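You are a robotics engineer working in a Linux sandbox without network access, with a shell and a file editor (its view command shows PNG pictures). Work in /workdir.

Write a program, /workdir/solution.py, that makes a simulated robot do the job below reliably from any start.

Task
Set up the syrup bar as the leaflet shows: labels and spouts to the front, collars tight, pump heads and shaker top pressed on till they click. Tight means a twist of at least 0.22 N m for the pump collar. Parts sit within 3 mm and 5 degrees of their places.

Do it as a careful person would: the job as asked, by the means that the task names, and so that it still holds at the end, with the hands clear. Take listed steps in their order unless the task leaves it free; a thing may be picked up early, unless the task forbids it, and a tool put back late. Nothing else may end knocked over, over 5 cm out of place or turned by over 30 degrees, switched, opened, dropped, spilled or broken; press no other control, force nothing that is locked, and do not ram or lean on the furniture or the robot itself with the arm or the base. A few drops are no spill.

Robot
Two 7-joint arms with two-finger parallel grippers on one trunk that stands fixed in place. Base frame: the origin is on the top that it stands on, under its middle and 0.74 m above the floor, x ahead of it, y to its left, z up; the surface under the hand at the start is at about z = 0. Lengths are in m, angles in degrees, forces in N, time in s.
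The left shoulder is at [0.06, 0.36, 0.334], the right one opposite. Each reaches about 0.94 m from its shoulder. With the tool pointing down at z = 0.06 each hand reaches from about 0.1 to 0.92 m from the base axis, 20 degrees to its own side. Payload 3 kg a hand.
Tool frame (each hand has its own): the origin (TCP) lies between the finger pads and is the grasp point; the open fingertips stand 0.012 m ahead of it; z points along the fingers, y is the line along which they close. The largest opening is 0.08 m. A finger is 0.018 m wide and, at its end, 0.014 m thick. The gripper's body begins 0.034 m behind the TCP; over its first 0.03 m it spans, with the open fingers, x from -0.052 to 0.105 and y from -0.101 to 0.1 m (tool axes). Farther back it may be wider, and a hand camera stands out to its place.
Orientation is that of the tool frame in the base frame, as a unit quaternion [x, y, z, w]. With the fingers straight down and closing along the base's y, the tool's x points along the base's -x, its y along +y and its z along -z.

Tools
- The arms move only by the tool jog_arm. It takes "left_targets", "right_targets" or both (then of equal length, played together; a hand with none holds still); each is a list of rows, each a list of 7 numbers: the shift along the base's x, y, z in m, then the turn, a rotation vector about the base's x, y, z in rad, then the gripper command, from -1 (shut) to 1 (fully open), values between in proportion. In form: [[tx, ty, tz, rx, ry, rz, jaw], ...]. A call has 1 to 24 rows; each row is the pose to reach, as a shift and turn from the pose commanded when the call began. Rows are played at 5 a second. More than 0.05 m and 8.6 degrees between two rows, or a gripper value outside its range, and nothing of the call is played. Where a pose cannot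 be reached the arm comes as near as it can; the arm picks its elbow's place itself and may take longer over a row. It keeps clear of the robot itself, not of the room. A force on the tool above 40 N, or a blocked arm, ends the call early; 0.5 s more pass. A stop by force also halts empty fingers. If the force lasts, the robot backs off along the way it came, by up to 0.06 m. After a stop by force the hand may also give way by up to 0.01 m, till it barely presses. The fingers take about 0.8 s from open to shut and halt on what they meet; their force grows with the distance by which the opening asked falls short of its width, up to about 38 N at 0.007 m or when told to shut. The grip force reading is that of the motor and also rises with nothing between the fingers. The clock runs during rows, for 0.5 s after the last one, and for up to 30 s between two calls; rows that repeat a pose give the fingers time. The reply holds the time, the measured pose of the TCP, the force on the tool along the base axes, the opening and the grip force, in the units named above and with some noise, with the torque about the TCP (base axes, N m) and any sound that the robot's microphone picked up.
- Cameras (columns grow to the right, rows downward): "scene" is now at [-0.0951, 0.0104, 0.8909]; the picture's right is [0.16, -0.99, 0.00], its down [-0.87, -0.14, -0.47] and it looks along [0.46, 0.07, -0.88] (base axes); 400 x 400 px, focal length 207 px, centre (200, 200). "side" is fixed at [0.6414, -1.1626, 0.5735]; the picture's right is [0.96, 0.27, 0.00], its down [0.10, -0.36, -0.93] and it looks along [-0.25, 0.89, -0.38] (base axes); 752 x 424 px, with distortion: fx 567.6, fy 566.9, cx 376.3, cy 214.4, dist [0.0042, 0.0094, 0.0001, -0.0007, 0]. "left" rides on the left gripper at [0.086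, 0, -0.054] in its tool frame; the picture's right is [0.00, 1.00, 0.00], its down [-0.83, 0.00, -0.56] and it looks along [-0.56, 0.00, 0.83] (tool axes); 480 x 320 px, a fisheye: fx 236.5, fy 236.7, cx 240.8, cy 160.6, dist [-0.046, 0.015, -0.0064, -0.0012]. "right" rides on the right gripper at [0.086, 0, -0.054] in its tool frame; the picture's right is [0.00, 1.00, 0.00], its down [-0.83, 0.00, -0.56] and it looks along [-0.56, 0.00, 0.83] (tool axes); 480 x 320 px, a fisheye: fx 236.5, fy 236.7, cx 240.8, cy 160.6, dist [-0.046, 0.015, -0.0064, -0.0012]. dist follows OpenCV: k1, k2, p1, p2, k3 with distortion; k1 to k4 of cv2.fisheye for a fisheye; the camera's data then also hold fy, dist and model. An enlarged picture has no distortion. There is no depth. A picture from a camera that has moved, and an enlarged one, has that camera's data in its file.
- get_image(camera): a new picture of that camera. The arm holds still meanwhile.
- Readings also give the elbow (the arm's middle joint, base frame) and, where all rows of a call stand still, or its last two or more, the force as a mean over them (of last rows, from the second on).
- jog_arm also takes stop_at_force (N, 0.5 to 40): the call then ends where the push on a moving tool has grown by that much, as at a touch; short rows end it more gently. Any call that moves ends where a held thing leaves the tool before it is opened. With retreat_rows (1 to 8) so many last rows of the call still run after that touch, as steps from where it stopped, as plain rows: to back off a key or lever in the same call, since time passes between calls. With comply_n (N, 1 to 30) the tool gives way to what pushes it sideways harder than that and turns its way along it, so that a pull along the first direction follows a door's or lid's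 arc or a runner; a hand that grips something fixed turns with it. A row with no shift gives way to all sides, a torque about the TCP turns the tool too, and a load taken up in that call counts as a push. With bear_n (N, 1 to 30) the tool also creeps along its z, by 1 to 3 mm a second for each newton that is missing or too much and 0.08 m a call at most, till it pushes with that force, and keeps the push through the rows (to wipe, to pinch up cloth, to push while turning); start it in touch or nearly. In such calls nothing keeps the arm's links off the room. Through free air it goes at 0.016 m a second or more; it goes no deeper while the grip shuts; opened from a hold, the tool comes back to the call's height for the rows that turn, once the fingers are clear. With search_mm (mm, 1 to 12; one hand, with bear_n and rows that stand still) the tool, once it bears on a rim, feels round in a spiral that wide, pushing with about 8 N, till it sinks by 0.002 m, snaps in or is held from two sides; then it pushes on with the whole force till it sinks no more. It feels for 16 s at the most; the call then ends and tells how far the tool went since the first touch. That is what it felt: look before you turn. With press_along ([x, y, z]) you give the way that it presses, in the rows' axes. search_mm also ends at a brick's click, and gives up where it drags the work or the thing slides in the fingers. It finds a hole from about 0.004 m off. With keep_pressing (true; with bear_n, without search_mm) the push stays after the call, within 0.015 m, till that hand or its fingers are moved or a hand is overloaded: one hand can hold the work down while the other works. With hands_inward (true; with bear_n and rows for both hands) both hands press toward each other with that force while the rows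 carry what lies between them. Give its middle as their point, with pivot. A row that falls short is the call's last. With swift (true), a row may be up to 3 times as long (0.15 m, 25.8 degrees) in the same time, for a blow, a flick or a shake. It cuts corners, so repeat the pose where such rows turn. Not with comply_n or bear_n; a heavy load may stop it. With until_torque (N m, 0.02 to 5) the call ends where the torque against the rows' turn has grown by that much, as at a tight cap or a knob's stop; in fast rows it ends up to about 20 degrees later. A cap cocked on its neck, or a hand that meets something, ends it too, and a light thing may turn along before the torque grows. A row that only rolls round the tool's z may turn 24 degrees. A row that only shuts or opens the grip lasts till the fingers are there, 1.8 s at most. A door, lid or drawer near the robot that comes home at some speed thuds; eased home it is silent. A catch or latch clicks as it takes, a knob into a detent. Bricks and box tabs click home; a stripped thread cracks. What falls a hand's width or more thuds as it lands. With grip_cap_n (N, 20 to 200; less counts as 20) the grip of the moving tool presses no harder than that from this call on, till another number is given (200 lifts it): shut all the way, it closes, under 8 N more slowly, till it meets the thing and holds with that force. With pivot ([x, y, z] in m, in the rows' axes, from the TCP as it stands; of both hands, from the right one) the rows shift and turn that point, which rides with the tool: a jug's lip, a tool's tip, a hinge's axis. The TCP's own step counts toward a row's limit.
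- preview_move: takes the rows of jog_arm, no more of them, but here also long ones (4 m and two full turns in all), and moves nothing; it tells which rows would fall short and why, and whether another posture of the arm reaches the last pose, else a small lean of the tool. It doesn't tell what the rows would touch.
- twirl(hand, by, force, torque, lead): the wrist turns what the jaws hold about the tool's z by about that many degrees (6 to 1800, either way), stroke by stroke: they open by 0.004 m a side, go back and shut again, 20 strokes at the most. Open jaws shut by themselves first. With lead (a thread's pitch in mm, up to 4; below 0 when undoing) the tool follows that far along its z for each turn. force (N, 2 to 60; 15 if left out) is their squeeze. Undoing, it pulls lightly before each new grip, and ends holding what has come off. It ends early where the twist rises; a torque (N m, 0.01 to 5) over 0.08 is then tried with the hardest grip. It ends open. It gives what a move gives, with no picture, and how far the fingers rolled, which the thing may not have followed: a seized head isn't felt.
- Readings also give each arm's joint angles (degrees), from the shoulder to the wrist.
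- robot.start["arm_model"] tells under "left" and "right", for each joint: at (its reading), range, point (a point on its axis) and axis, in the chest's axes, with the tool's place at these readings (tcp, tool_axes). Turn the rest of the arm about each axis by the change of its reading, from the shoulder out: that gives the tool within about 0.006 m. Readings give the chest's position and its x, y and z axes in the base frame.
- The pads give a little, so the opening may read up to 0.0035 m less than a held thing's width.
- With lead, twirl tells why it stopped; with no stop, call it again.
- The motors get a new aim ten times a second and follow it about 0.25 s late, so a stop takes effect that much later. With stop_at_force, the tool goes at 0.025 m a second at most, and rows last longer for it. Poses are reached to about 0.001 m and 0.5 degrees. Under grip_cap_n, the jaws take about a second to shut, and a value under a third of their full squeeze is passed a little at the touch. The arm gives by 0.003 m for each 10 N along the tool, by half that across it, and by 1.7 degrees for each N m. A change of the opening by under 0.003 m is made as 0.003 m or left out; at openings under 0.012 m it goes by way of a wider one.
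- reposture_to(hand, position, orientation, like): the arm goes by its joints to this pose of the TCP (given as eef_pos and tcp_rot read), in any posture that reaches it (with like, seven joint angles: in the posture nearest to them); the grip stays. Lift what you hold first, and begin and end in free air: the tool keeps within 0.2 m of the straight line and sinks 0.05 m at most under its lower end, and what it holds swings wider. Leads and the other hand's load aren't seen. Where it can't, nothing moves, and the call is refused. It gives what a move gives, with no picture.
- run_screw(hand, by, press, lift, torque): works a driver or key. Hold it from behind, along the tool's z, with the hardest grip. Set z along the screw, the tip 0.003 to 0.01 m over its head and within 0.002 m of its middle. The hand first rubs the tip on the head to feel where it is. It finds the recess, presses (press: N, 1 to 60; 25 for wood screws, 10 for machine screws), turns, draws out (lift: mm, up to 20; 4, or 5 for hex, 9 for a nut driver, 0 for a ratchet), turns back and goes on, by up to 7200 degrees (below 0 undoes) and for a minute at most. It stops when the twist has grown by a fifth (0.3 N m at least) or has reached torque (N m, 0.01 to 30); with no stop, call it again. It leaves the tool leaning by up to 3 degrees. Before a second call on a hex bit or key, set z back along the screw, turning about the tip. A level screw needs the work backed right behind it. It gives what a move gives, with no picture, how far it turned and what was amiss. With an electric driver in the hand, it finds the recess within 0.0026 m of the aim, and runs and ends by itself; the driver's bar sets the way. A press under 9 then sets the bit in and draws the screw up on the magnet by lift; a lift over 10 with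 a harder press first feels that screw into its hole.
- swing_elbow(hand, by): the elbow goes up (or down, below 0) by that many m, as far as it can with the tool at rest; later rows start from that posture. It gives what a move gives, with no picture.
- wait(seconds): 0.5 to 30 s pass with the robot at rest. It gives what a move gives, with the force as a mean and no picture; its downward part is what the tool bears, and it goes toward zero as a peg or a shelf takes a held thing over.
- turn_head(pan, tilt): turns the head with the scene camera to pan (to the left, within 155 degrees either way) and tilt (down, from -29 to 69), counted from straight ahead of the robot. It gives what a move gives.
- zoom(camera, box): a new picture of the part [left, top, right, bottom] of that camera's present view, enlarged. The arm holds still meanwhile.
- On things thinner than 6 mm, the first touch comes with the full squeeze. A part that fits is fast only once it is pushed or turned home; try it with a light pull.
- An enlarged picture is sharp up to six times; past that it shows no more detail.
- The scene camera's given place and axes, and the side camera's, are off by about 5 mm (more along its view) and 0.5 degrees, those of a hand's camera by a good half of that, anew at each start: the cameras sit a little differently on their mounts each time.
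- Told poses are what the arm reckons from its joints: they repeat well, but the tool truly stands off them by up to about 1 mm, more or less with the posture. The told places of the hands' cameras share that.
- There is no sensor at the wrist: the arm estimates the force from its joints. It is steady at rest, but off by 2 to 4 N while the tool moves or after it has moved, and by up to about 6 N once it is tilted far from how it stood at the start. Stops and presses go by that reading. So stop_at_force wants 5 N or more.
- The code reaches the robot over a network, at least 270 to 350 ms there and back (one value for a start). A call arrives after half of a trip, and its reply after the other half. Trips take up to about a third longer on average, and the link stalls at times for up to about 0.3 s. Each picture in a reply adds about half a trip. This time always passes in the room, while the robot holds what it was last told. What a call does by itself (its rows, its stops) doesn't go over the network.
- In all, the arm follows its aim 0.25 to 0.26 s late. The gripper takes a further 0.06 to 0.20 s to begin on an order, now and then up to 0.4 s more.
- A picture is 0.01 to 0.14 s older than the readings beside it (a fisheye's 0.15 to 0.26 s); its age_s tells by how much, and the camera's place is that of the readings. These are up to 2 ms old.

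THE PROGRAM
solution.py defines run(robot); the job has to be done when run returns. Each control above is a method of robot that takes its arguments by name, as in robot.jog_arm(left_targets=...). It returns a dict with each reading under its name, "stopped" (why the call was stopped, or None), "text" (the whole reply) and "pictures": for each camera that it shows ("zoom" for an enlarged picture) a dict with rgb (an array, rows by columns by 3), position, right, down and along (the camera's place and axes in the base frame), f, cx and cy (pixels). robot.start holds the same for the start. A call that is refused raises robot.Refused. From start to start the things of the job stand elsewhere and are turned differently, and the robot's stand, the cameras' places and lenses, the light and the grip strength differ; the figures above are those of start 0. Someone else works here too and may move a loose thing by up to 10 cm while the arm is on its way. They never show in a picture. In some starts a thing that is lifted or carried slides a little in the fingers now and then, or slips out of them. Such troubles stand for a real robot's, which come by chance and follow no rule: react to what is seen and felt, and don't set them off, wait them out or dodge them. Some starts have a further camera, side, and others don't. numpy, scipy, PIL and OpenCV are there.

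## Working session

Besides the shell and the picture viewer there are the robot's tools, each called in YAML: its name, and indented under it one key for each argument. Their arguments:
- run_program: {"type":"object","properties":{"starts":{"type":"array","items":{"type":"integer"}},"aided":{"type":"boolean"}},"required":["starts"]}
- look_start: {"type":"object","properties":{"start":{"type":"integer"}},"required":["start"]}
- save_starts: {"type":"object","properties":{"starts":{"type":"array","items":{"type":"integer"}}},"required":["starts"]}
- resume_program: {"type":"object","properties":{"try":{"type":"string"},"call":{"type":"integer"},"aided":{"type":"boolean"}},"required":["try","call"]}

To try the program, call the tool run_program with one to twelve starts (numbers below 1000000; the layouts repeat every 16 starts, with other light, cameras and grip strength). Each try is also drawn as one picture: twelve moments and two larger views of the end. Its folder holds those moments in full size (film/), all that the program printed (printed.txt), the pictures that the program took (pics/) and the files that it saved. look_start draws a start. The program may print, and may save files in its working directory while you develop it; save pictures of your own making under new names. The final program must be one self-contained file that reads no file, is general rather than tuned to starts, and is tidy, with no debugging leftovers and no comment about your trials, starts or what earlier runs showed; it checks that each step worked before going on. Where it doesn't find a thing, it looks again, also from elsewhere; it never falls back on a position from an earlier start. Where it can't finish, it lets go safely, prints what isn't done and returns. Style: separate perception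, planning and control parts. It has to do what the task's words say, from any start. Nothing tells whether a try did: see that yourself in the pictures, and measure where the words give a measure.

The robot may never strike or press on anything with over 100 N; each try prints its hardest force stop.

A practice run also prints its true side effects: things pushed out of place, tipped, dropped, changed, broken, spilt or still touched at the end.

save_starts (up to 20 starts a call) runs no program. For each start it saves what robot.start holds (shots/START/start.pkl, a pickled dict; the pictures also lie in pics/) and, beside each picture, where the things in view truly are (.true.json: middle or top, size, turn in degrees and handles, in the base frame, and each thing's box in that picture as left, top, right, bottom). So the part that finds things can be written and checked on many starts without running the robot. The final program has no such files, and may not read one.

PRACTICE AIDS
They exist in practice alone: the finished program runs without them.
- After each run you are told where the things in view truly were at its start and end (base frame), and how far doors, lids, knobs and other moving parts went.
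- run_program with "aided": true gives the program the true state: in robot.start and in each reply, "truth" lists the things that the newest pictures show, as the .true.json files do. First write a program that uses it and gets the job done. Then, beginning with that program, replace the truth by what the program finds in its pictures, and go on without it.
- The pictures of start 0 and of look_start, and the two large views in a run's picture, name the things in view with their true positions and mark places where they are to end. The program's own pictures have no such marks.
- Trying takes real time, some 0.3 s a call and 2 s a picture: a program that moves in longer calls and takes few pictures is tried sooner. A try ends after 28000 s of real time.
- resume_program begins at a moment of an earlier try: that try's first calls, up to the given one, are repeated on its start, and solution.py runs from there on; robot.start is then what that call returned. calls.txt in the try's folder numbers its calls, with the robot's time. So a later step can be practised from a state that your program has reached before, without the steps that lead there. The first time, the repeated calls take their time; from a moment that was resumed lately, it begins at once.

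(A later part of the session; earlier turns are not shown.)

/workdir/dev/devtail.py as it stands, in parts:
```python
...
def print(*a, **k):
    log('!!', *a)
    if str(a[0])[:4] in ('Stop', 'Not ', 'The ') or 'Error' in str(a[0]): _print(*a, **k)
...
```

```bash
cd /workdir && cat dev/p3b_grasp.py
```

```text
# ======================================================================================================
# Planning, part 2: the room, the places of the parts, and which hand takes what and how
# ======================================================================================================

STANDOFF, MOST_TILT, ELBOW_ROOM = 0.07, 67 * DEG, 0.16
SPINS = np.arange(0, 360, 30) * DEG
TILTS = tuple(np.radians([0, -15, 15, -30, 27, -45]))
PARKS = {hand: [np.array([swing, -10, 0, -50, 0, 60, 0]) * DEG for swing in swings]
         for hand, swings in (("left", (-25, -30, 15, 0)), ("right", (0, 35, -15)))}


@dataclass(eq=False)
class Thing:
    """`signs` tells for the faces of a flask seen so far how much each looks like its label; `carrier` is the thing
    that this one sits in or on. One that `fell` may lie any way up."""
    shape: Shape
    pose: np.ndarray
    signs: dict = field(default_factory=dict)
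    carrier: "Thing" = None
    put_by: bool = False
    placed: bool = False
    fell: bool = False

    @property
    def bottom(self):
        """The lowest thing of the pile that this one is in."""
        return self.carrier.bottom if self.carrier else self


class Room:
    """The table's area between the walls, the things on it, those that are not where they were, and the height up
    to which unknown things may stand."""

    def __init__(self):
        self.area, self.things, self.lost, self.unknown_height = WHOLE_AREA.copy(), [], [], 0.0

    def bulk(self, without=()):
        return [solid for thing in self.things if thing not in without for solid in moved(thing.shape.bulk, thing.pose)]

    def blockers(self, without=()):
        return [solid for thing in self.things if thing not in without for solid in moved(thing.shape.opaque, thing.pose)]

    def solids(self, without=()):
        far, left = self.area[:, 1]
        return [box((-1, 2), (-2, 2), (-1, self.unknown_height)), box((far, 2), (-2, 2), (-1, 3)),
                box((-1, 2), (left, 2), (-1, 3))] + self.bulk(without)

    def all(self, shape):
        return [thing for thing in self.things if thing.shape.kind is shape]

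    def has_room_for(self, shape, T):
        return ((apply(T, shape.points)[:, :2] < self.area[:, 1] - 0.005).all()
                and distances(self.bulk(), T[:3, 3] + 0.01 * UP).min() > min(shape.radius, 0.014))

    def pile(self, thing):
        """The thing with all that it carries."""
        return [thing] + [part for rider in self.things + self.lost if rider.carrier is thing for part in self.pile(rider)]

    def move(self, thing, T):
        change = T @ inverse(thing.pose)
        for part in self.pile(thing):
            part.pose = change @ part.pose

    def lose(self, thing):
        pile = self.pile(thing)
        self.lost += [part for part in pile if part in self.things]
        self.things = [part for part in self.things if part not in pile]

    def add(self, shape, T):
        """Enters a thing that has been found; a lost one comes back with what it carried."""
        thing = next((thing for thing in self.lost if thing.shape.kind is shape.kind), None)
        if thing is None:
            thing = Thing(shape, T)
            self.things += [thing] + [Thing(PUMP, T @ upright(x, 0, RACKED_Z), carrier=thing) for x in RACK_HOLES if shape is RACK]
            return thing
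        if shape is RACK and T[:3, 0] @ thing.pose[:3, 0] < 0:
            T = T @ upright(0, 0, 0, np.pi)
        self.move(thing, T)
        thing.shape = shape
        self.things += self.pile(thing)
        self.lost = [part for part in self.lost if part not in self.things]
        return thing


@dataclass(eq=False)
class Site:
    """The place of a part: `seat` in the frame of the part at the site `base`. It meets that part `entry` above its
    seat, a light push brings it down to `rest`, and both are measured with it held at each of the heights `looks`.
    A part is `fast` once it has clicked or is tight."""
    name: str
    shape: Shape
    base: "Site" = None
    seat: tuple = (0, 0, 0)
    entry: float = 0.0
    looks: tuple = ()
    rest: float = 0.0
    thing: Thing = None
    fast: bool = False
    done: bool = False

    @property
    def stand(self):
        return self.base.stand if self.base else self.thing

    @property
    def pose(self):
        return upright(*apply(self.base.thing.pose, self.seat), yaw_of(self.stand.pose))

    def take(self, thing):
        self.thing, thing.carrier, thing.placed = thing, self.base.thing, True

    def vacate(self):
        self.thing.carrier, self.thing.placed, self.thing.fell = None, False, True
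        self.thing, self.fast, self.done = None, False, False

    def twist(self, thing):
        """By how much the part has to be turned to face the front."""
        return wrap(yaw_of(self.pose) - yaw_of(thing.pose))

    @property
    def caught(self):
        """The height below which the part can't be standing on the rim, even if it has slid in the fingers."""
        return max(self.rest + 0.002, self.entry - 0.008)

    @property
    def targets(self):
        """The poses that are right for the part."""
        return turned_poses([self.pose]) if HOLDS[self.shape].round else [self.pose]


def leaflet_steps(stand):
    """The sites in the order of the leaflet."""
    base = Site("stand", STAND, thing=stand)
    trough = Site("drip trough", TROUGH, base, (TROUGH_X, TROUGH_Y, FLOOR_Z), 0.006, (0.035, 0.01))
    flasks = [Site(shape.name, shape, base, (x, POCKET_Y, FLOOR_Z), 0.028, (0.058, 0.033)) for shape, x in zip(FLASKS, POCKET_X)]
    pumps = [Site(f"pump of the {flask.name}", PUMP, flask, (0, 0, 0.019), 0.028, (0.145, 0.048)) for flask in flasks]
    collars = [Site(f"collar of the {pump.base.name}", COLLAR, pump, (0, 0, COLLAR_Z), 0.028, (0.088,), 0.0145) for pump in pumps]
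    heads = [Site(f"head of the {pump.base.name}", HEAD, pump, (0, 0, 0.145), 0.011, (0.045,), 0.0075) for pump in pumps]
    shaker = Site("sprinkle shaker", SHAKER, base, (RING_X, POCKET_Y, FLOOR_Z), 0.02, (0.05,))
    return [trough, *flasks, *pumps, *collars, *heads, shaker, Site("shaker top", TOP, shaker, (0, 0, 0.0575), 0.01, (0.05,), 0.004)]


@dataclass(eq=False)
class Hold:
    """How a shape is gripped. The fingertips reach down to `floor` in its frame, at the place `at`, where it is `width`
    wide; leaning fingers may stay `short` of that place. The hand may have any of the `headings` and `tilts` on it, and
    it is the same after any of the turns `spins`. Jaws that come turned by one of the `skews` turn the thing into line
    as they close. It is clear of its old place after rising by `lift`, and may lean by `max_lean` on its way."""
    floor: float
    width: float
    opening: float
    headings: tuple = (0.0,)
    spins: tuple = tuple(SPINS)
    tilts: tuple = TILTS
    skews: tuple = (0.0,)
    at: tuple = (0.0, 0.0)
    short: float = 0.0
    lift: float = 0.04
    max_lean: float = 50 * DEG

    @property
    def round(self):
        return len(self.spins) > 2

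    def fits(self, width):
        """Whether jaws that are shut down to this width hold the thing."""
        return max(self.width / 2, self.width - 0.005) < width < self.width + 0.004

    def grips(self, tilt):
        """Poses of the tool in the thing's frame."""
        height = self.floor + 0.012 * np.cos(tilt) + 0.009 * abs(np.sin(tilt))
        return [upright(*self.at, height, heading) @ tool_pose((-self.short * np.sign(tilt), 0, 0), 0, tilt) for heading in self.headings]


HOLDS = {
    TROUGH: Hold(0.008, 0.0015, 0.018, (0.0, np.pi), (0.0, np.pi), at=(0.0, -0.0192), lift=0.06),
    PUMP: Hold(0.1195, 0.012, 0.03, lift=0.14),
    COLLAR: Hold(0.003, 0.0368, 0.054, tilts=(0.0,)),
    HEAD: Hold(0.002, 0.028, 0.046, tuple(np.radians([90, -90, 70, 110, -70, -110, 55, 125, -55, -125])), (0.0,)),
    SHAKER: Hold(0.032, 0.044, 0.062, max_lean=12 * DEG),
    TOP: Hold(0.002, 0.0464, 0.064),
    **{flask: Hold(0.116, 0.028, 0.05, tuple(SPINS), (0.0,), lift=0.06, max_lean=10 * DEG) for flask in FLASKS}}

# Holds for things that stand close to the robot's body or to other things. All but the trough's serve only to put them by.
MAKESHIFTS = {
    TROUGH: [replace(HOLDS[TROUGH], at=(x, -0.0192)) for x in (-0.05, 0.05)],
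    COLLAR: [replace(HOLDS[COLLAR], tilts=TILTS[1:]), replace(HOLDS[COLLAR], floor=0.0015, tilts=TILTS[4:], short=0.01)],
    HEAD: [Hold(0.004, 0.069, 0.08, (0.0, np.pi), (0.0,), at=(0.0, -0.0205)),
           Hold(0.006, 0.008, 0.03, HOLDS[HEAD].headings[:2], (0.0,), TILTS + (-50 * DEG,), (0.0, 15 * DEG, -15 * DEG), (0.0, -0.049))],
    TOP: [replace(HOLDS[TOP], tilts=TILTS[4:], short=0.008)]}


def lying_hold(shape, x, floor, width=None, lift=0.04):
    """A hold across a fallen part, with the hand leaning so far that it can turn the part up close to the table."""
    low, high = shape.points[:, 1].min(), shape.points[:, 1].max()
    width = width or high - low
    return Hold(floor, width, min(width + 0.018, 0.08), (0.0, np.pi), (0.0,) if shape.symmetry else tuple(SPINS),
                tuple(np.radians([0, 15, 25, 30, -15, -30, -45, -60])), at=(x, (low + high) / 2), lift=lift, max_lean=np.pi)


LYING_HOLDS = {PUMP: (-0.039, 0.002, 0.012, 0.14), SHAKER: (-0.012, 0.008), COLLAR: (-0.004, 0.004), TOP: (-0.003, 0.004),
               HEAD: (-0.0035, 0.0015), **{flask: (-0.03, 0.018) for flask in FLASKS}}
HOLDS.update({shape: lying_hold(shape, *LYING_HOLDS[kind]) for kind, shapes in FALLEN.items() for shape in shapes})


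@dataclass
class Load:
    """A thing in a hand, with its pose `held` in the tool's frame and the pose `source` that it was taken from. After
    so many `tries` at a site it is put by. Once `jolted`, it may have swung between the pads."""
    thing: Thing
    hold: Hold
    held: np.ndarray
    source: np.ndarray = None
    tries: int = 2
    jolted: bool = False

    @property
    def grip(self):
        return inverse(self.held)

    def balls(self):
        """Balls on the tool that cover the thing."""
        rows = []
        for solid in moved(self.thing.shape.bulk, self.held):
            half = np.add(solid.half, (solid.radius, solid.radius, 0))
            axis = half.argmax()
            radius = max(0.008, solid.radius if solid.radius and axis == 2 else np.linalg.norm(np.delete(half, axis)))
            end = max(0.0, half[axis] - 0.6 * radius)
            rows += [(8, *apply(solid.frame, along * np.eye(3)[axis]), radius) for along in np.linspace(-end, end, int(1.5 * end / radius) + 2)]
        return np.array(rows)


def turned_poses(poses):
    return [T @ upright(0, 0, 0, spin) for T in poses for spin in SPINS]


def view_pose(point, heading, tilt, distance):
    """The tool pose from which the hand camera looks straight at the point."""
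    tool = tool_pose((0, 0, 0), heading, tilt)
    return shifted(tool, point - apply(tool @ CAMERA_ON_TOOL, distance * UP))


@dataclass
class Reach:
    """A hand goes along `path` from `posture`, while the other arm rests at `park`, within `space`."""
    cost: float
    hand: str
    path: list
    posture: np.ndarray
    park: np.ndarray
    space: Space


def cheapest_first(reaches):
    return sorted(reaches, key=lambda reach: reach.cost)


class Planner:
    """Chooses hands, grips and postures. `body` tells how the arms stand now; reaches like the `failed` ones are shunned."""

    def __init__(self, body, room):
        self.body, self.room, self.failed = body, room, []

    def space(self, hand, other_posture, without=(), **load):
        arms = self.body.arms
        return Space(arms[hand], self.room.solids(without), arms[OTHER[hand]], other_posture, **load)

    def parks(self, hand):
        """The postures high above the table in which an arm can rest clear of the walls."""
        space = self.space(hand, PARKS[OTHER[hand]][0])
        return [q for q in PARKS[hand] if min(space.clearances(q)) > 0.005] or PARKS[hand][:1]

    def reaches(self, hand, paths, opening=0.08, without=(), near=None):
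        """The ways of going along any of the paths, the best first."""
        near = self.body.posture(hand) if near is None else near
        crowded = any(apart(path[0], self.body.arms[OTHER[hand]].base) < 0.35 for path in paths[:1])
        found = []
        for rank, park in enumerate(self.parks(OTHER[hand])[:3] if crowded else PARKS[OTHER[hand]][:1]):
            space = self.space(hand, park, without, opening=opening)
            for path in paths:
                handicap = 0.5 * (rank > 0) + 3 * sum(old.hand == hand and np.abs(old.path[0] - path[0]).max() < 0.1 for old in self.failed)
                found += [Reach(cost + handicap, hand, path, q, park, space) for cost, q in space.best_postures(path, near)[:2]]
            if any(reach.cost < 2.2 for reach in found):
                break
        return cheapest_first(found)

    def change_cost(self, hand):
        """What it costs to use this hand if the other one has to be parked first."""
        return 0.8 * (not any(self.body.is_at(OTHER[hand], park) for park in PARKS[OTHER[hand]]))

    def views(self, point, headings, distance, hands=HANDS, without=(), tilts=TILTS[:5]):
        """Reaches from which a hand camera has a free view of the point, the best first."""
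        found, blockers = [], self.room.blockers(without)
        for tilt in tilts:
            if any(reach.cost < 1.5 + 3 * abs(tilt) for reach in found):
                continue
            tools = [view_pose(point, heading, tilt, distance) for heading in headings]
            paths = [[T] for T in tools if not hidden(point[None], (T @ CAMERA_ON_TOOL)[:3, 3], blockers)[0]]
            for hand in hands if paths else ():
                for reach in self.reaches(hand, paths):
                    shadow = arm_shadow(self.body.arms[hand], reach.posture, 5) + arm_shadow(self.body.arms[OTHER[hand]], reach.park)
                    if not hidden(point[None], (reach.path[0] @ CAMERA_ON_TOOL)[:3, 3], shadow)[0]:
                        found.append(replace(reach, cost=reach.cost + 3 * abs(tilt) + self.change_cost(hand)))
        return cheapest_first(found)

    def pickings(self, hand, load):
        grasps = [load.thing.pose @ upright(0, 0, 0, spin) @ load.grip for spin in load.hold.spins]
        grasps = [pose(T[:3, 3], turn("z", skew) @ T[:3, :3]) for T in grasps for skew in load.hold.skews]
        return self.reaches(hand, [[backed(T, STANDOFF), T, raised(T, load.hold.lift)] for T in grasps], load.hold.opening)

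    def placings(self, hand, load, targets, height, near=None):
        grasps = [T for T in (target @ load.grip for target in targets) if T[2, 2] < -np.cos(MOST_TILT)]
        without = [load.thing] + (self.room.all(PUMP) if load.thing.shape is COLLAR else [])
        return self.reaches(hand, [[raised(T, height), T, backed(T, STANDOFF)] for T in grasps], load.hold.opening, without, near)

    def carrying(self, hand, other_posture, load):
        return self.space(hand, other_posture, [load.thing], opening=load.hold.width, load=load.balls(), max_lean=load.hold.max_lean)

    def connects(self, load, picking, placing):
        lifted = self.body.arms[picking.hand].follow(picking.posture[None], picking.path)[0][-1, 0]
        return self.carrying(picking.hand, placing.park, load).way(lifted, placing.posture) is not None

    def choices(self, thing, holds):
        """(handicap, hand, load) for each way of holding the thing, the most natural first."""
        found = []
        for hold in holds:
            for tilt in hold.tilts:
                for rank, grip in enumerate(hold.grips(tilt)):
                    awkwardness = 4 * abs(tilt) + 0.2 * (rank // 2) * (thing.shape is HEAD) + 1.5 * (hold.at != holds[0].at or hold.short > 0)
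                    found += [(awkwardness + self.change_cost(hand), hand, Load(thing, hold, inverse(grip))) for hand in HANDS]
        return sorted(found, key=lambda choice: choice[0])

    def transfer(self, thing, holds, targets, height, limit=np.inf):
        """The best (load, pickings) that cost less than `limit` for taking the thing to one of the target poses, or None."""
        best = None
        for handicap, hand, load in self.choices(thing, holds):
            picks = self.pickings(hand, load) if handicap + 1 < limit else []
            if picks and handicap + picks[0].cost < limit:
                for place in self.placings(hand, load, targets, height, picks[0].posture)[:3]:
                    cost = handicap + picks[0].cost + place.cost
                    if cost < limit and self.connects(load, picks[0], place):
                        best, limit = (load, picks), cost
        return best

    def within_reach(self, thing, holds):
        return any(self.pickings(hand, load) for _, hand, load in self.choices(thing, holds))

    def free_spots(self, thing, shape):
        """Upright poses where the thing can stand in this shape, the roomiest first: on the bare table between the arms, or
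        for a pump in its rack."""
        if shape is PUMP:
            holes = [rack.pose @ upright(x, 0, RACKED_Z) for rack in self.room.all(RACK) for x in RACK_HOLES]
            return [T for T in holes if all(apart(T, pump.pose) > 0.02 for pump in self.room.all(PUMP) if pump is not thing)]
        points = lattice(np.arange(0.18, 0.56, 0.02), self.room.area[1, 1] - np.arange(0.16, 1.15, 0.02), [0.01])
        bases = [cylinder(0.2, (0, 0.3), *arm.base[:2, 3]) for arm in self.body.arms.values()]
        room = distances(self.room.bulk([thing]) + bases, points).min(1) - shape.radius
        merit = np.minimum(room, 0.07) - 0.06 * np.linalg.norm(points[:, :2] - (0.3, 0), axis=1)
        spots = []
        for k in np.argsort(-merit):
            if room[k] > 0.02 and all(np.linalg.norm(points[k, :2] - spot[:2, 3]) > 0.07 for spot in spots):
                spots.append(upright(*points[k, :2]))
        return spots

    def rests(self, thing, shunned=()):
        """For each of the best free spots well away from the solids `shunned`, the poses in which the thing can be put by
        there. A fallen part is turned up for choice."""
        ways = [(thing.shape.righted, thing.shape.risen, 5)] if isinstance(thing.shape, Fallen) else []
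        for shape, attitude, count in ways + [(thing.shape, np.eye(4), 3)]:
            spots = [spot for spot in self.free_spots(thing, shape) if not shunned or distances(shunned, spot[:3, 3]).min() > ELBOW_ROOM]
            for spot in spots[:count]:
                yield [T @ attitude for T in turned_poses([spot])]
```

run_program:
  starts: [98,105,101,96,100,103,106,107]
  aided: true

```text
start 98: the program ran to its end; ended at 1675 s after 627 calls; force stops 0; side effects: none; picture: runs/032_start98/film.png
truly, at the start (base frame, m): syrup stand middle [0.397, 0.147, 0.022], turned -90.0 degrees; drip trough middle [0.231, 0.184, 0.01], turned -83.0 degrees; cake batter syrup flask middle [0.55, 0.5, 0.068], turned 56.0 degrees; pump middle [0.496, -0.153, 0.084], turned -100.0 degrees; chocolate syrup flask middle [0.218, 0.638, 0.068], turned -21.0 degrees; pump middle [0.487, -0.204, 0.084], turned -100.0 degrees; raspberry syrup flask middle [0.457, 0.556, 0.068], turned 134.0 degrees; pump middle [0.478, -0.256, 0.084], turned -100.0 degrees; mint syrup flask middle [0.385, 0.416, 0.068], turned 37.0 degrees; pump middle [0.47, -0.307, 0.084], turned -100.0 degrees; sprinkle shaker middle [0.336, 0.574, 0.034], turned -115.0 degrees; pump collar middle [0.198, -0.012, 0.009], turned -179.0 degrees; pump head middle [0.364, -0.109, 0.011], turned 97.0 degrees; pump collar middle [0.185, -0.143, 0.009], turned -108.0 degrees; pump head middle [0.365, -0.197, 0.011], turned -7.0 degrees; pump collar middle [0.26, -0.16, 0.009], turned -89.0 degrees
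truly, at the end (base frame, m): syrup stand middle [0.397, 0.147, 0.022], turned -90.0 degrees; drip trough middle [0.363, 0.184, 0.026], turned -90.0 degrees; cake batter syrup flask middle [0.422, 0.299, 0.084], turned -88.0 degrees; pump middle [0.422, 0.299, 0.113], turned -119.0 degrees; chocolate syrup flask middle [0.423, 0.224, 0.084], turned -90.0 degrees; pump middle [0.423, 0.224, 0.113], turned -90.0 degrees; raspberry syrup flask middle [0.422, 0.148, 0.084], turned -90.0 degrees; pump middle [0.422, 0.148, 0.113], turned -60.0 degrees; mint syrup flask middle [0.422, 0.071, 0.084], turned -89.0 degrees; pump middle [0.422, 0.07, 0.113], turned -32.0 degrees; sprinkle shaker middle [0.422, -0.005, 0.05], turned -175.0 degrees; pump collar middle [0.422, 0.299, 0.147], turned -159.0 degrees; pump head middle [0.403, 0.224, 0.191], turned -90.0 degrees; pump collar middle [0.422, 0.148, 0.147], turned -76.0 degrees; pump head middle [0.402, 0.148, 0.191], turned -90.0 degrees; pump collar middle [0.423, 0.224, 0.147], turned -40.0 degrees
The syrup bar is set up.

start 105: the program ran to its end; ended at 1446 s after 578 calls; force stops 0; side effects: none; picture: runs/032_start105/film.png
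truly, at the start (base frame, m): syrup stand middle [0.422, -0.047, 0.022], turned -95.0 degrees; drip trough middle [0.189, 0.004, 0.01], turned -136.0 degrees; cake batter syrup flask middle [0.187, 0.348, 0.068], turned -8.0 degrees; pump middle [0.48, -0.364, 0.084], turned -116.0 degrees; chocolate syrup flask middle [0.507, 0.201, 0.068], turned 85.0 degrees; pump middle [0.458, -0.41, 0.084], turned -116.0 degrees; raspberry syrup flask middle [0.485, 0.35, 0.068], turned 156.0 degrees; pump middle [0.435, -0.457, 0.084], turned -116.0 degrees; mint syrup flask middle [0.395, 0.287, 0.068], turned 138.0 degrees; pump middle [0.413, -0.504, 0.084], turned -116.0 degrees; sprinkle shaker middle [0.379, 0.421, 0.034], turned 52.0 degrees; pump collar middle [0.145, -0.218, 0.009], turned 96.0 degrees; pump head middle [0.333, -0.298, 0.011], turned 4.0 degrees; pump collar middle [0.192, -0.291, 0.009], turned -72.0 degrees; pump head middle [0.336, -0.402, 0.011], turned 2.0 degrees; pump collar middle [0.234, -0.404, 0.009], turned -103.0 degrees
truly, at the end (base frame, m): syrup stand middle [0.422, -0.047, 0.022], turned -95.0 degrees; drip trough middle [0.391, -0.006, 0.026], turned -94.0 degrees; cake batter syrup flask middle [0.46, 0.102, 0.084], turned -93.0 degrees; pump middle [0.46, 0.102, 0.113], turned -93.0 degrees; chocolate syrup flask middle [0.453, 0.027, 0.084], turned -95.0 degrees; pump middle [0.453, 0.027, 0.113], turned -66.0 degrees; raspberry syrup flask middle [0.448, -0.049, 0.084], turned -94.0 degrees; pump middle [0.448, -0.049, 0.113], turned -62.0 degrees; mint syrup flask middle [0.44, -0.126, 0.084], turned -94.0 degrees; pump middle [0.44, -0.125, 0.113], turned -65.0 degrees; sprinkle shaker middle [0.435, -0.201, 0.05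], turned -43.0 degrees; pump collar middle [0.46, 0.102, 0.147], turned 170.0 degrees; pump head middle [0.427, -0.047, 0.191], turned -95.0 degrees; pump collar middle [0.448, -0.049, 0.147], turned -117.0 degrees; pump head middle [0.42, -0.124, 0.191], turned -95.0 degrees; pump collar middle [0.44, -0.126, 0.147], turned -148.0 degrees
The syrup bar is set up.

start 101: the program ran to its end; ended at 1693 s after 675 calls; force stops 0; side effects: none; picture: runs/032_start101/film.png
truly, at the start (base frame, m): syrup stand middle [0.38, -0.05, 0.022], turned -89.0 degrees; drip trough middle [0.508, 0.028, 0.01], turned -99.0 degrees; cake batter syrup flask middle [0.436, 0.245, 0.068], turned -175.0 degrees; pump middle [0.482, -0.354, 0.084], turned -105.0 degrees; chocolate syrup flask middle [0.506, 0.471, 0.068], turned 173.0 degrees; pump middle [0.469, -0.404, 0.084], turned -105.0 degrees; raspberry syrup flask middle [0.498, 0.348, 0.068], turned -135.0 degrees; pump middle [0.455, -0.455, 0.084], turned -105.0 degrees; mint syrup flask middle [0.208, 0.011, 0.068], turned 123.0 degrees; pump middle [0.442, -0.505, 0.084], turned -105.0 degrees; sprinkle shaker middle [0.229, 0.412, 0.034], turned -48.0 degrees; pump collar middle [0.168, -0.248, 0.009], turned 109.0 degrees; pump head middle [0.328, -0.306, 0.011], turned -11.0 degrees; pump collar middle [0.227, -0.219, 0.009], turned -91.0 degrees; pump head middle [0.349, -0.4, 0.011], turned -20.0 degrees; pump collar middle [0.232, -0.449, 0.009], turned -94.0 degrees
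truly, at the end (base frame, m): syrup stand middle [0.38, -0.05, 0.022], turned -89.0 degrees; drip trough middle [0.346, -0.012, 0.026], turned -89.0 degrees; cake batter syrup flask middle [0.404, 0.103, 0.084], turned -88.0 degrees; pump middle [0.404, 0.103, 0.113], turned -29.0 degrees; chocolate syrup flask middle [0.405, 0.027, 0.084], turned -89.0 degrees; pump middle [0.405, 0.027, 0.113], turned -29.0 degrees; raspberry syrup flask middle [0.405, -0.049, 0.084], turned -89.0 degrees; pump middle [0.405, -0.05, 0.113], turned -63.0 degrees; mint syrup flask middle [0.406, -0.125, 0.084], turned -89.0 degrees; pump middle [0.406, -0.125, 0.113], turned -59.0 degrees; sprinkle shaker middle [0.229, 0.412, 0.034], turned -48.0 degrees; pump collar middle [0.405, 0.027, 0.147], turned 68.0 degrees; pump head middle [0.328, -0.306, 0.011], turned -11.0 degrees; pump collar middle [0.404, 0.103, 0.147], turned -41.0 degrees; pump head middle [0.349, -0.4, 0.011], turned -20.0 degrees; pump collar middle [0.405, -0.049, 0.147], turned 45.0 degrees
Stopped: the head of the chocolate flask could not be fitted.
Not done, or not confirmed: head of the chocolate flask, head of the raspberry flask, head of the mint flask, sprinkle shaker, shaker top.

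start 96: the program ran to its end; ended at 1520 s after 626 calls; force stops 0; side effects: none; picture: runs/032_start96/film.png
truly, at the start (base frame, m): syrup stand middle [0.432, 0.036, 0.022], turned -90.0 degrees; drip trough middle [0.323, 0.05, 0.01], turned -90.0 degrees; cake batter syrup flask middle [0.605, 0.294, 0.068], turned 87.0 degrees; pump middle [0.488, -0.253, 0.084], turned -92.0 degrees; chocolate syrup flask middle [0.335, 0.304, 0.068], turned 155.0 degrees; pump middle [0.487, -0.305, 0.084], turned -92.0 degrees; raspberry syrup flask middle [0.313, 0.541, 0.068], turned 54.0 degrees; pump middle [0.485, -0.357, 0.084], turned -92.0 degrees; mint syrup flask middle [0.101, 0.201, 0.068], turned -18.0 degrees; pump middle [0.483, -0.409, 0.084], turned -92.0 degrees; sprinkle shaker middle [0.417, 0.443, 0.034], turned -180.0 degrees; pump collar middle [0.208, -0.178, 0.009], turned -122.0 degrees; pump head middle [0.353, -0.217, 0.011], turned -10.0 degrees; pump collar middle [0.259, -0.303, 0.009], turned -68.0 degrees; pump head middle [0.384, -0.378, 0.011], turned 140.0 degrees; pump collar middle [0.179, -0.299, 0.009], turned -75.0 degrees
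truly, at the end (base frame, m): syrup stand middle [0.432, 0.036, 0.022], turned -90.0 degrees; drip trough middle [0.399, 0.074, 0.026], turned -90.0 degrees; cake batter syrup flask middle [0.458, 0.188, 0.084], turned -90.0 degrees; pump middle [0.459, 0.188, 0.113], turned -31.0 degrees; chocolate syrup flask middle [0.458, 0.112, 0.084], turned -89.0 degrees; pump middle [0.457, 0.113, 0.113], turned -29.0 degrees; raspberry syrup flask middle [0.458, 0.036, 0.084], turned -91.0 degrees; pump middle [0.457, 0.036, 0.113], turned -31.0 degrees; mint syrup flask middle [0.458, -0.039, 0.084], turned -90.0 degrees; pump middle [0.458, -0.04, 0.113], turned -62.0 degrees; sprinkle shaker middle [0.456, -0.116, 0.05], turned 1.0 degrees; pump collar middle [0.458, 0.188, 0.147], turned -148.0 degrees; pump head middle [0.437, 0.036, 0.191], turned -90.0 degrees; pump collar middle [0.458, 0.112, 0.147], turned -48.0 degrees; pump head middle [0.437, -0.04, 0.191], turned -90.0 degrees; pump collar middle [0.458, 0.036, 0.147], turned -28.0 degrees
The syrup bar is set up.

start 100: the program ran to its end; ended at 1849 s after 624 calls; force stops 0; side effects: none; picture: runs/032_start100/film.png
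truly, at the start (base frame, m): syrup stand middle [0.435, -0.06, 0.022], turned -92.0 degrees; drip trough middle [0.296, -0.017, 0.01], turned -93.0 degrees; cake batter syrup flask middle [0.456, 0.334, 0.068], turned 88.0 degrees; pump middle [0.469, -0.329, 0.084], turned -96.0 degrees; chocolate syrup flask middle [0.494, 0.224, 0.068], turned -153.0 degrees; pump middle [0.463, -0.381, 0.084], turned -96.0 degrees; raspberry syrup flask middle [0.5, 0.438, 0.068], turned -49.0 degrees; pump middle [0.458, -0.433, 0.084], turned -96.0 degrees; mint syrup flask middle [0.343, 0.293, 0.068], turned 107.0 degrees; pump middle [0.453, -0.484, 0.084], turned -96.0 degrees; sprinkle shaker middle [0.327, 0.408, 0.034], turned -61.0 degrees; pump collar middle [0.185, -0.288, 0.009], turned -116.0 degrees; pump head middle [0.351, -0.298, 0.011], turned 111.0 degrees; pump collar middle [0.248, -0.316, 0.009], turned -99.0 degrees; pump head middle [0.355, -0.383, 0.011], turned 33.0 degrees; pump collar middle [0.206, -0.429, 0.009], turned -69.0 degrees
truly, at the end (base frame, m): syrup stand middle [0.435, -0.06, 0.022], turned -92.0 degrees; drip trough middle [0.403, -0.02, 0.026], turned 88.0 degrees; cake batter syrup flask middle [0.464, 0.092, 0.084], turned -91.0 degrees; pump middle [0.464, 0.092, 0.113], turned -31.0 degrees; chocolate syrup flask middle [0.463, 0.015, 0.084], turned -90.0 degrees; pump middle [0.463, 0.015, 0.113], turned -57.0 degrees; raspberry syrup flask middle [0.46, -0.061, 0.084], turned -93.0 degrees; pump middle [0.46, -0.061, 0.113], turned -64.0 degrees; mint syrup flask middle [0.459, -0.137, 0.084], turned -92.0 degrees; pump middle [0.459, -0.137, 0.113], turned -62.0 degrees; sprinkle shaker middle [0.456, -0.212, 0.05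], turned -93.0 degrees; pump collar middle [0.463, 0.015, 0.147], turned -37.0 degrees; pump head middle [0.44, -0.06, 0.191], turned -92.0 degrees; pump collar middle [0.464, 0.092, 0.147], turned 10.0 degrees; pump head middle [0.438, -0.136, 0.191], turned -92.0 degrees; pump collar middle [0.46, -0.061, 0.147], turned -174.0 degrees
The syrup bar is set up.

start 103: the program ran to its end; ended at 1366 s after 543 calls; force stops 0; side effects: none; picture: runs/032_start103/film.png
truly, at the start (base frame, m): syrup stand middle [0.389, 0.16, 0.022], turned -90.0 degrees; drip trough middle [0.179, 0.23, 0.01], turned -89.0 degrees; cake batter syrup flask middle [0.506, 0.184, 0.068], turned -155.0 degrees; pump middle [0.43, -0.134, 0.084], turned -58.0 degrees; chocolate syrup flask middle [0.274, 0.189, 0.068], turned -130.0 degrees; pump middle [0.457, -0.179, 0.084], turned -58.0 degrees; raspberry syrup flask middle [0.331, 0.42, 0.068], turned -6.0 degrees; pump middle [0.485, -0.223, 0.084], turned -58.0 degrees; mint syrup flask middle [0.193, 0.654, 0.068], turned -87.0 degrees; pump middle [0.512, -0.267, 0.084], turned -58.0 degrees; sprinkle shaker middle [0.367, 0.597, 0.034], turned -129.0 degrees; pump collar middle [0.233, -0.081, 0.009], turned -65.0 degrees; pump head middle [0.336, -0.086, 0.011], turned 5.0 degrees; pump collar middle [0.152, -0.124, 0.009], turned -118.0 degrees; pump head middle [0.322, -0.19, 0.011], turned -19.0 degrees; pump collar middle [0.196, -0.207, 0.009], turned -69.0 degrees
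truly, at the end (base frame, m): syrup stand middle [0.389, 0.16, 0.022], turned -90.0 degrees; drip trough middle [0.356, 0.199, 0.026], turned -90.0 degrees; cake batter syrup flask middle [0.414, 0.312, 0.084], turned -89.0 degrees; pump middle [0.414, 0.312, 0.113], turned -58.0 degrees; chocolate syrup flask middle [0.415, 0.237, 0.084], turned -90.0 degrees; pump middle [0.414, 0.237, 0.113], turned -60.0 degrees; raspberry syrup flask middle [0.415, 0.16, 0.084], turned -88.0 degrees; pump middle [0.415, 0.16, 0.113], turned -28.0 degrees; mint syrup flask middle [0.414, 0.084, 0.084], turned -89.0 degrees; pump middle [0.414, 0.083, 0.113], turned -28.0 degrees; sprinkle shaker middle [0.415, 0.008, 0.05], turned 80.0 degrees; pump collar middle [0.414, 0.312, 0.147], turned 46.0 degrees; pump head middle [0.394, 0.237, 0.191], turned -90.0 degrees; pump collar middle [0.415, 0.237, 0.147], turned 23.0 degrees; pump head middle [0.395, 0.16, 0.191], turned -90.0 degrees; pump collar middle [0.415, 0.16, 0.147], turned 5.0 degrees
The syrup bar is set up.

start 106: the program ran to its end; ended at 1596 s after 661 calls; force stops 0; side effects: none; picture: runs/032_start106/film.png
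truly, at the start (base frame, m): syrup stand middle [0.458, 0.037, 0.022], turned -92.0 degrees; drip trough middle [0.259, 0.094, 0.01], turned -105.0 degrees; cake batter syrup flask middle [0.512, 0.362, 0.068], turned 174.0 degrees; pump middle [0.532, -0.244, 0.084], turned -119.0 degrees; chocolate syrup flask middle [0.079, 0.177, 0.068], turned -5.0 degrees; pump middle [0.507, -0.29, 0.084], turned -119.0 degrees; raspberry syrup flask middle [0.231, 0.532, 0.068], turned -90.0 degrees; pump middle [0.482, -0.335, 0.084], turned -119.0 degrees; mint syrup flask middle [0.416, 0.416, 0.068], turned -146.0 degrees; pump middle [0.456, -0.381, 0.084], turned -119.0 degrees; sprinkle shaker middle [0.447, 0.499, 0.034], turned 43.0 degrees; pump collar middle [0.25, -0.192, 0.009], turned -105.0 degrees; pump head middle [0.335, -0.135, 0.011], turned -3.0 degrees; pump collar middle [0.16, -0.136, 0.009], turned -84.0 degrees; pump head middle [0.33, -0.265, 0.011], turned 8.0 degrees; pump collar middle [0.121, -0.248, 0.009], turned 109.0 degrees
truly, at the end (base frame, m): syrup stand middle [0.458, 0.037, 0.022], turned -92.0 degrees; drip trough middle [0.427, 0.076, 0.026], turned -93.0 degrees; cake batter syrup flask middle [0.489, 0.189, 0.084], turned -92.0 degrees; pump middle [0.489, 0.189, 0.113], turned -92.0 degrees; chocolate syrup flask middle [0.486, 0.112, 0.084], turned -93.0 degrees; pump middle [0.486, 0.112, 0.113], turned -93.0 degrees; raspberry syrup flask middle [0.484, 0.035, 0.084], turned -92.0 degrees; pump middle [0.483, 0.035, 0.113], turned -80.0 degrees; mint syrup flask middle [0.481, -0.039, 0.084], turned -91.0 degrees; pump middle [0.48, -0.039, 0.113], turned -81.0 degrees; sprinkle shaker middle [0.477, -0.115, 0.05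], turned -169.0 degrees; pump collar middle [0.489, 0.189, 0.147], turned -28.0 degrees; pump head middle [0.466, 0.113, 0.191], turned -93.0 degrees; pump collar middle [0.486, 0.112, 0.147], turned 22.0 degrees; pump head middle [0.463, 0.036, 0.191], turned -92.0 degrees; pump collar middle [0.481, -0.039, 0.147], turned 161.0 degrees
The syrup bar is set up.

start 107: the program ran to its end; ended at 1423 s after 567 calls; force stops 0; side effects: none; picture: runs/032_start107/film.png
truly, at the start (base frame, m): syrup stand middle [0.397, -0.128, 0.022], turned -90.0 degrees; drip trough middle [0.213, -0.107, 0.01], turned -85.0 degrees; cake batter syrup flask middle [0.447, 0.121, 0.068], turned 172.0 degrees; pump middle [0.471, -0.422, 0.084], turned -88.0 degrees; chocolate syrup flask middle [0.498, 0.209, 0.068], turned -7.0 degrees; pump middle [0.473, -0.474, 0.084], turned -88.0 degrees; raspberry syrup flask middle [0.044, 0.152, 0.068], turned 91.0 degrees; pump middle [0.475, -0.526, 0.084], turned -88.0 degrees; mint syrup flask middle [0.122, -0.082, 0.068], turned 25.0 degrees; pump middle [0.477, -0.578, 0.084], turned -88.0 degrees; sprinkle shaker middle [0.337, 0.173, 0.034], turned -111.0 degrees; pump collar middle [0.217, -0.365, 0.009], turned -93.0 degrees; pump head middle [0.381, -0.379, 0.011], turned -10.0 degrees; pump collar middle [0.316, -0.378, 0.009], turned -162.0 degrees; pump head middle [0.329, -0.512, 0.011], turned 85.0 degrees; pump collar middle [0.226, -0.482, 0.009], turned -86.0 degrees
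truly, at the end (base frame, m): syrup stand middle [0.397, -0.128, 0.022], turned -90.0 degrees; drip trough middle [0.364, -0.09, 0.026], turned 90.0 degrees; cake batter syrup flask middle [0.424, 0.025, 0.084], turned -90.0 degrees; pump middle [0.423, 0.025, 0.113], turned -30.0 degrees; chocolate syrup flask middle [0.423, -0.052, 0.084], turned -89.0 degrees; pump middle [0.423, -0.053, 0.113], turned -58.0 degrees; raspberry syrup flask middle [0.423, -0.127, 0.084], turned -90.0 degrees; pump middle [0.423, -0.127, 0.113], turned -31.0 degrees; mint syrup flask middle [0.422, -0.204, 0.084], turned -89.0 degrees; pump middle [0.422, -0.204, 0.113], turned -30.0 degrees; sprinkle shaker middle [0.423, -0.281, 0.05], turned -172.0 degrees; pump collar middle [0.423, -0.127, 0.147], turned -136.0 degrees; pump head middle [0.403, -0.053, 0.191], turned -90.0 degrees; pump collar middle [0.424, 0.025, 0.147], turned -116.0 degrees; pump head middle [0.402, -0.127, 0.191], turned -90.0 degrees; pump collar middle [0.422, -0.204, 0.147], turned 52.0 degrees
The syrup bar is set up.
```

```bash
cd /workdir && for r in 98 105 101 96 100 103 106 107; do echo "--- $r"; grep -E '^!!|REAL|TRUTH new' runs/032_start$r/log.txt | cut -c1-200 | uniq -c | head -40; done; cat dev/lg dev/lf
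```

```text
--- 98
      1    #325 TRUTH new place pump collar [0.177, -0.105, 0.009] -106.0 0
      1    #326 TRUTH new place pump collar [0.173, -0.086, 0.009] -97.0 0
      1 !! collar of the raspberry flask: the pump collar is not where it was
      1 !! shaker top: the arm stopped on its way: stopped (left hand): the held thing left the tool; the commanded pose is now the measured one
      1 !! The syrup bar is set up.
      1 REAL 1458 cpu 369
--- 105
      1 !! cake batter flask: the hand did not get through
      1 !! chocolate flask: the hand did not get through
      1    #357 TRUTH new place pump collar [0.26, -0.008, 0.02] -162.0 0
      1    #358 TRUTH new place pump collar [0.26, -0.008, 0.009] -162.0 0
      1 !! The syrup bar is set up.
      1 REAL 1259 cpu 260
--- 101
      1    #308 TRUTH new place pump collar [0.22, -0.008, 0.009] 19.0 0
      1 !! head of the chocolate flask: the arm stopped on its way: stopped (right hand): the held thing left the tool; the commanded pose is now the measured one
      1 !! head of the chocolate flask: the pump head is not where it was
      1 !! head of the chocolate flask: a pump head is not to be found
      4 !! head of the chocolate flask: the pump head does not go in
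      1 !! head of the chocolate flask: the arm stopped on its way: stopped (left hand): the held thing left the tool; the commanded pose is now the measured one
      2 !! head of the chocolate flask: the pump head has fallen and can't be stood up
      1 !! Stopped: the head of the chocolate flask could not be fitted.
      1 !! Not done, or not confirmed: head of the chocolate flask, head of the raspberry flask, head of the mint flask, sprinkle shaker, shaker top.
      1 REAL 1480 cpu 376
--- 96
      1    #89 TRUTH new place drip trough [0.313, -0.03, 0.01] -90.0 0
      1 !! drip trough: the drip trough is not where it was
      1    #403 TRUTH new place pump collar [0.281, 0.0, 0.02] -45.0 0
      1    #404 TRUTH new place pump collar [0.281, 0.0, 0.009] -45.0 0
      1 !! The syrup bar is set up.
      1 REAL 1258 cpu 256
--- 100
      1 !! drip trough: the drip trough does not go in
      1 !! drip trough: there is no way to get there
      1    #89 TRUTH new place drip trough [0.295, -0.018, 0.019] 88.0 1
      1    #352 TRUTH new place pump collar [0.281, -0.004, 0.009] -86.0 0
      1 !! The syrup bar is set up.
      1 REAL 1400 cpu 237
--- 103
      1    #57 TRUTH new place chocolate syrup flask [0.38, -0.309, 0.074] 179.0 2
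      1 !! The syrup bar is set up.
      1 REAL 1263 cpu 290
--- 106
      1    #412 TRUTH new place pump collar [0.301, 0.008, 0.009] 110.0 0
      1 !! The syrup bar is set up.
      1 REAL 1339 cpu 298
--- 107
      1    #344 TRUTH new place pump collar [0.241, -0.048, 0.009] 175.0 0
      1 !! The syrup bar is set up.
      1 REAL 1139 cpu 233
#!/bin/bash
# compact log view: lg RUN [from] [to]   (call numbers); env W width, T=1 keeps torques, R=1 keeps repostures
awk -v a=${2:-0} -v b=${3:-99999} '{ if (match($0,/^ *#[0-9]+/)) { s=substr($0,RSTART,RLENGTH); gsub(/[ #]/,"",s); n=s+0 } if (n>=a && n<=b) print }' /workdir/runs/$1/log.txt | grep -v "zoom {" | ( [ -n "$R" ] && cat || grep -vE "reposture_to.*dq [0-9]+ $" ) | sed -E "s/reposture_to  /rep /; s/jog_arm /jog /; $( [ -z "$Q" ] && echo 's/ q \[[^]]*\]//;' ) $( [ -z "$T" ] && echo 's/ T \[[^]]*\]//;' ) s/'//g; s/, / /g; s/\[ +/[/g; s/ +/ /g; s/stop_at_force: /F/; s/the force on the tool changed by as much as was asked; the commanded pose now lies on the rows line as far along as the tool got/FORCE/; s/ \((left|right) hand\)//; s/ press_along: \[0 0 -1\]//; s/ t [0-9.]+ p/ p/" | cut -c1-${W:-230}
#!/bin/bash
awk '/^== /{on=1} on' /workdir/runs/$1/log.txt | grep -E "^==|^!!|found|measure.*#|Traceback|Error|REFUSED" | cut -c1-130 | sed 's/  */ /g; s/| before.*//; s/moved.*ERR/ERR/; s/moved.*//; s/drip trough: //' | awk '/measure/{ if (last==$3$4) next; last=$3$4; print; next} {last=""; print}' | uniq -c | sed 's/^ *1 //'
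```

```bash
cd /workdir && ls shots | head -40; python3 - <<'E'
import json,glob
for s in range(16):
    f=glob.glob(f'shots/{s}/pics/*scene.true.json') or glob.glob(f'shots/{s}/*scene.true.json')
    if not f: print(s,'none'); continue
    d=json.load(open(f[0]))
    L=d if isinstance(d,list) else d.get('things',d)
    if s==0: print(json.dumps(L[:2])[:1200])
    print(s,[(t['name'],t['yaw']) for t in L if t['name'] in('syrup stand','drip trough')])
E
```

```text
0
1
10
11
12
13
14
15
2
3
4
5
6
7
8
9
[{"name": "syrup stand", "centre": [0.432, 0.036, 0.022], "size": [0.39, 0.125, 0.044], "yaw": -90.0, "tilt": 0, "foot_top_z": [0.0, 0.044], "box": [173, 172, 255, 208]}, {"name": "drip trough", "centre": [0.323, 0.049, 0.01], "size": [0.29, 0.04, 0.02], "yaw": -90.0, "tilt": 0, "foot_top_z": [0.0, 0.02], "box": [177, 201, 240, 219]}]
0 [('syrup stand', -90.0), ('drip trough', -90.0)]
1 [('syrup stand', -89.0), ('drip trough', -87.0)]
2 [('syrup stand', -90.0), ('drip trough', -83.0)]
3 [('syrup stand', 90.0), ('drip trough', -93.0)]
4 [('syrup stand', -92.0), ('drip trough', -93.0)]
5 [('syrup stand', -89.0), ('drip trough', -99.0)]
6 [('syrup stand', -87.0), ('drip trough', 54.0)]
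7 [('syrup stand', -90.0), ('drip trough', -89.0)]
8 [('syrup stand', -88.0), ('drip trough', 53.0)]
9 [('syrup stand', -95.0), ('drip trough', -136.0)]
10 [('syrup stand', -92.0), ('drip trough', -105.0)]
11 [('syrup stand', -90.0), ('drip trough', -85.0)]
12 [('syrup stand', -90.0), ('drip trough', 44.0)]
13 [('syrup stand', -90.0), ('drip trough', 84.0)]
14 [('syrup stand', -90.0), ('drip trough', -88.0)]
15 [('syrup stand', -82.0), ('drip trough', -93.0)]
```

```bash
cd /workdir && n=$(grep -n 'held thing left' runs/032_start101/log.txt | head -1 | cut -d: -f1); sed -n "$((n-6)),\$p" runs/032_start101/log.txt | grep -E "^==|^!!|found|measure|in hand|Traceback|Error|left the tool" | cut -c1-170 | sed 's/  */ /g; s/| before.*//' | uniq -c | sed 's/^ *1 //' | head -80
```

```text
 #454 measure pump head 0.7 210 moved [-0.2 0.7 0.1] 0.3 
#460 reposture_to r t 1120.8 p [0.2918, 0.2542, 0.1729] F [2.0, -0.6, 3.5] T [-0.04, 0.01, -0.05] w 0.0 19.0 q [42.4, 27.5, 26.9, 113.9, -9.8, 27.9, -23.1] dq 57 stoppe
!! head of the chocolate flask: the arm stopped on its way: stopped (right hand): the held thing left the tool; the commanded pose is now the measured one
 #474 found pump head [419. 189. 0.] 
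 #478 measure pump head 0.43 223 moved [ 0.4 -0.1 -0.1] 0.3 
 #484 measure pump head 0.4 222 moved [ 5.6 -4.8 0. ] 6.0 
!! head of the chocolate flask: the pump head is not where it was
!! head of the chocolate flask: a pump head is not to be found
 #574 found pump head#0 [424. 192. 0.] 
 #577 measure pump head 0.42 223 moved [ 0.5 -0. -0.1] 0.2 
 #584 measure pump head 0.39 218 moved [ 5.6 -4.5 0. ] 3.6 
 #587 measure pump head 0.34 209 moved [-2.4 -1.8 0.3] -0.4 
 #596 in hand 0.34 201 [-1.1 -0.2 -0.3] [-2. -0.1 -7.9] 
 #596 measure pump 0.59 220 moved [ 1.2 -0. -0.1] 0.0 ERR [ 0.8 0.3 -0.1] yaw 0.0 tilt 0.0/0
!! head of the chocolate flask: the pump head does not go in
 #603 in hand 0.36 209 [ 1.8 -0.1 -0.4] [ -4.1 -0.1 -15.6] 
 #603 measure pump 0.6 183 moved [-0.1 -0.2 -0.1] 0.0 ERR [ 0.7 0.1 -0.1] yaw 0.0 tilt 0.0/0
!! head of the chocolate flask: the pump head does not go in
 #613 in hand 0.35 213 [ 0.2 0. -0.2] [ 0.1 -0. -0.2] 
 #621 measure pump head 0.42 227 moved [1.7 1.8 0. ] 1.1 
 #624 measure pump head 0.41 202 moved [-0.3 -0.9 0.2] 0.1 
 #633 in hand 0.29 222 [ 0.5 0.2 -0. ] [-0.2 -0. -0.4] 
 #633 measure pump 0.63 184 moved [-0. -0.2 -0.1] 0.1 ERR [-0.3 -0.1 -0.1] yaw -0.0 tilt 0.0/0
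!! head of the chocolate flask: the pump head does not go in
 #642 in hand 0.36 210 [-0.2 -0.4 0.1] [-0.2 0.1 17.8] 
 #642 measure pump 0.58 218 moved [ 0.4 0.4 -0. ] 0.0 ERR [ 0.1 0.2 -0. ] yaw -0.0 tilt 0.0/0
!! head of the chocolate flask: the pump head does not go in
 #652 in hand 0.38 215 [ 0.5 0.3 -0.2] [-0.1 -0. 1.3] 
 #660 measure pump head 0.49 216 moved [ 0.4 -0.1 0. ] -6.8 
 #663 measure pump head 0.42 197 moved [ 0.7 -0.1 0.2] -1.2 
#668 reposture_to l t 1661.8 p [0.5087, 0.147, 0.2234] F [1.3, 1.6, -1.2] T [-0.23, 0.19, -0.07] w 0.0 21.0 q [7.5, -0.1, 17.9, 136.3, -0.2, 43.4, 24.4] dq 32 stopped (
!! head of the chocolate flask: the arm stopped on its way: stopped (left hand): the held thing left the tool; the commanded pose is now the measured one
 #670 found pump head#1 [612. 187. 0.] 
 #672 measure pump head#1 0.54 218 moved [ 0. 0. -0.2] 0.0 
!! head of the chocolate flask: the pump head has fallen and can't be stood up
 #673 measure pump head#1 0.52 218 moved [ 0. 0. -0.2] 0.0 
!! head of the chocolate flask: the pump head has fallen and can't be stood up
!! Stopped: the head of the chocolate flask could not be fitted.
!! Not done, or not confirmed: head of the chocolate flask, head of the raspberry flask, head of the mint flask, sprinkle shaker, shaker top.
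```

View /workdir/runs/032_start101/film.png

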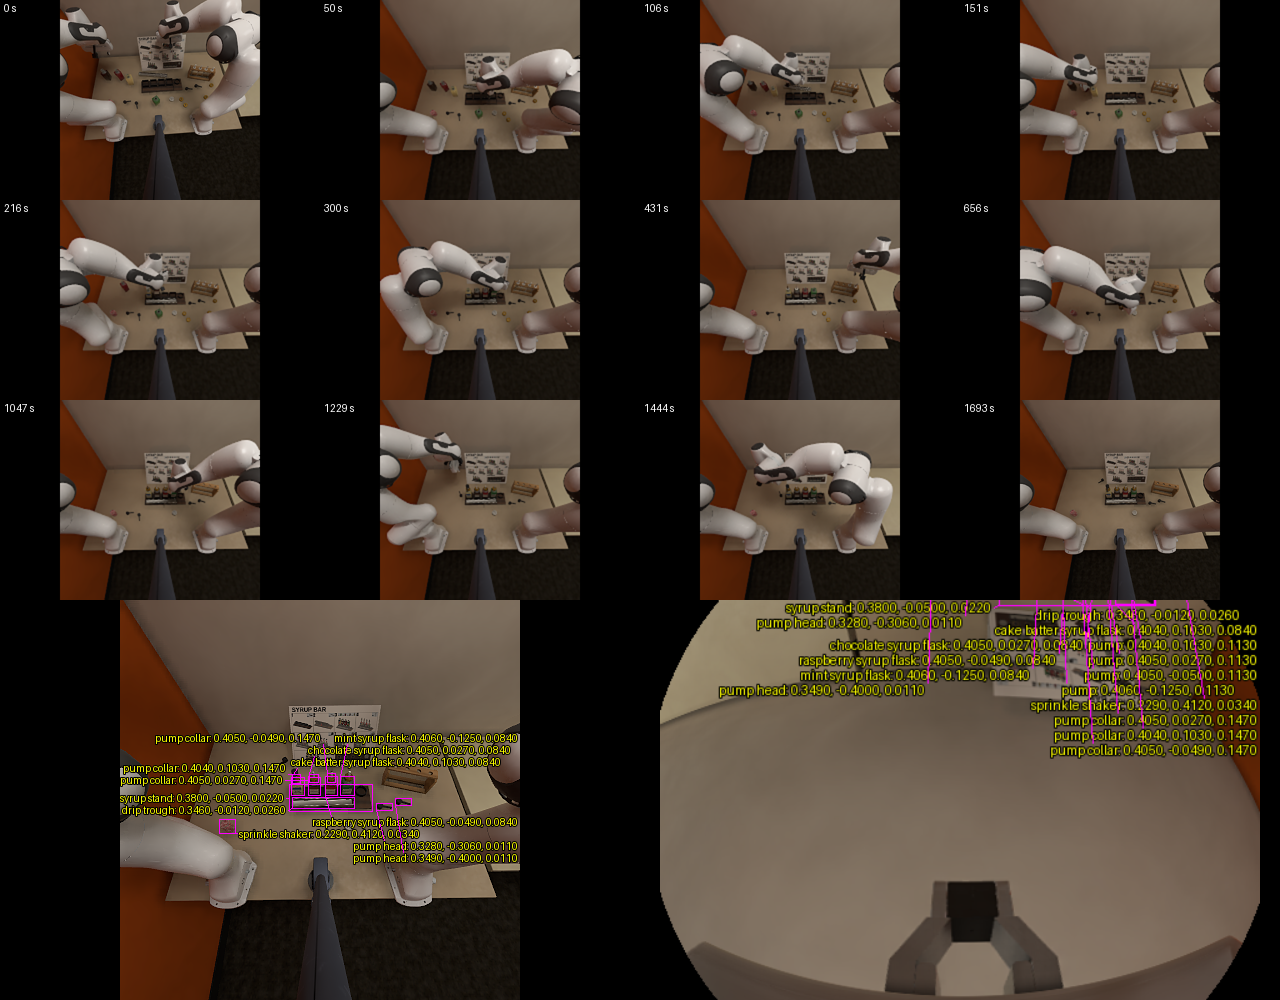

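```bash
cd /workdir && cat dev/show.py; python3 dev/show.py 032_start101 478 484 577 587 596 672
```

```text
import sys; sys.path.insert(0,'/workdir/dev')
from lib import *
# show.py RUN n n n ... : pictures taken at these call numbers
P={p['n']:p for p in run_pics(sys.argv[1])}
save('a.png',grid([label(bright(P[int(n)]['rgb']),n) for n in sys.argv[2:]],3 if len(sys.argv)!=6 else 2))
```

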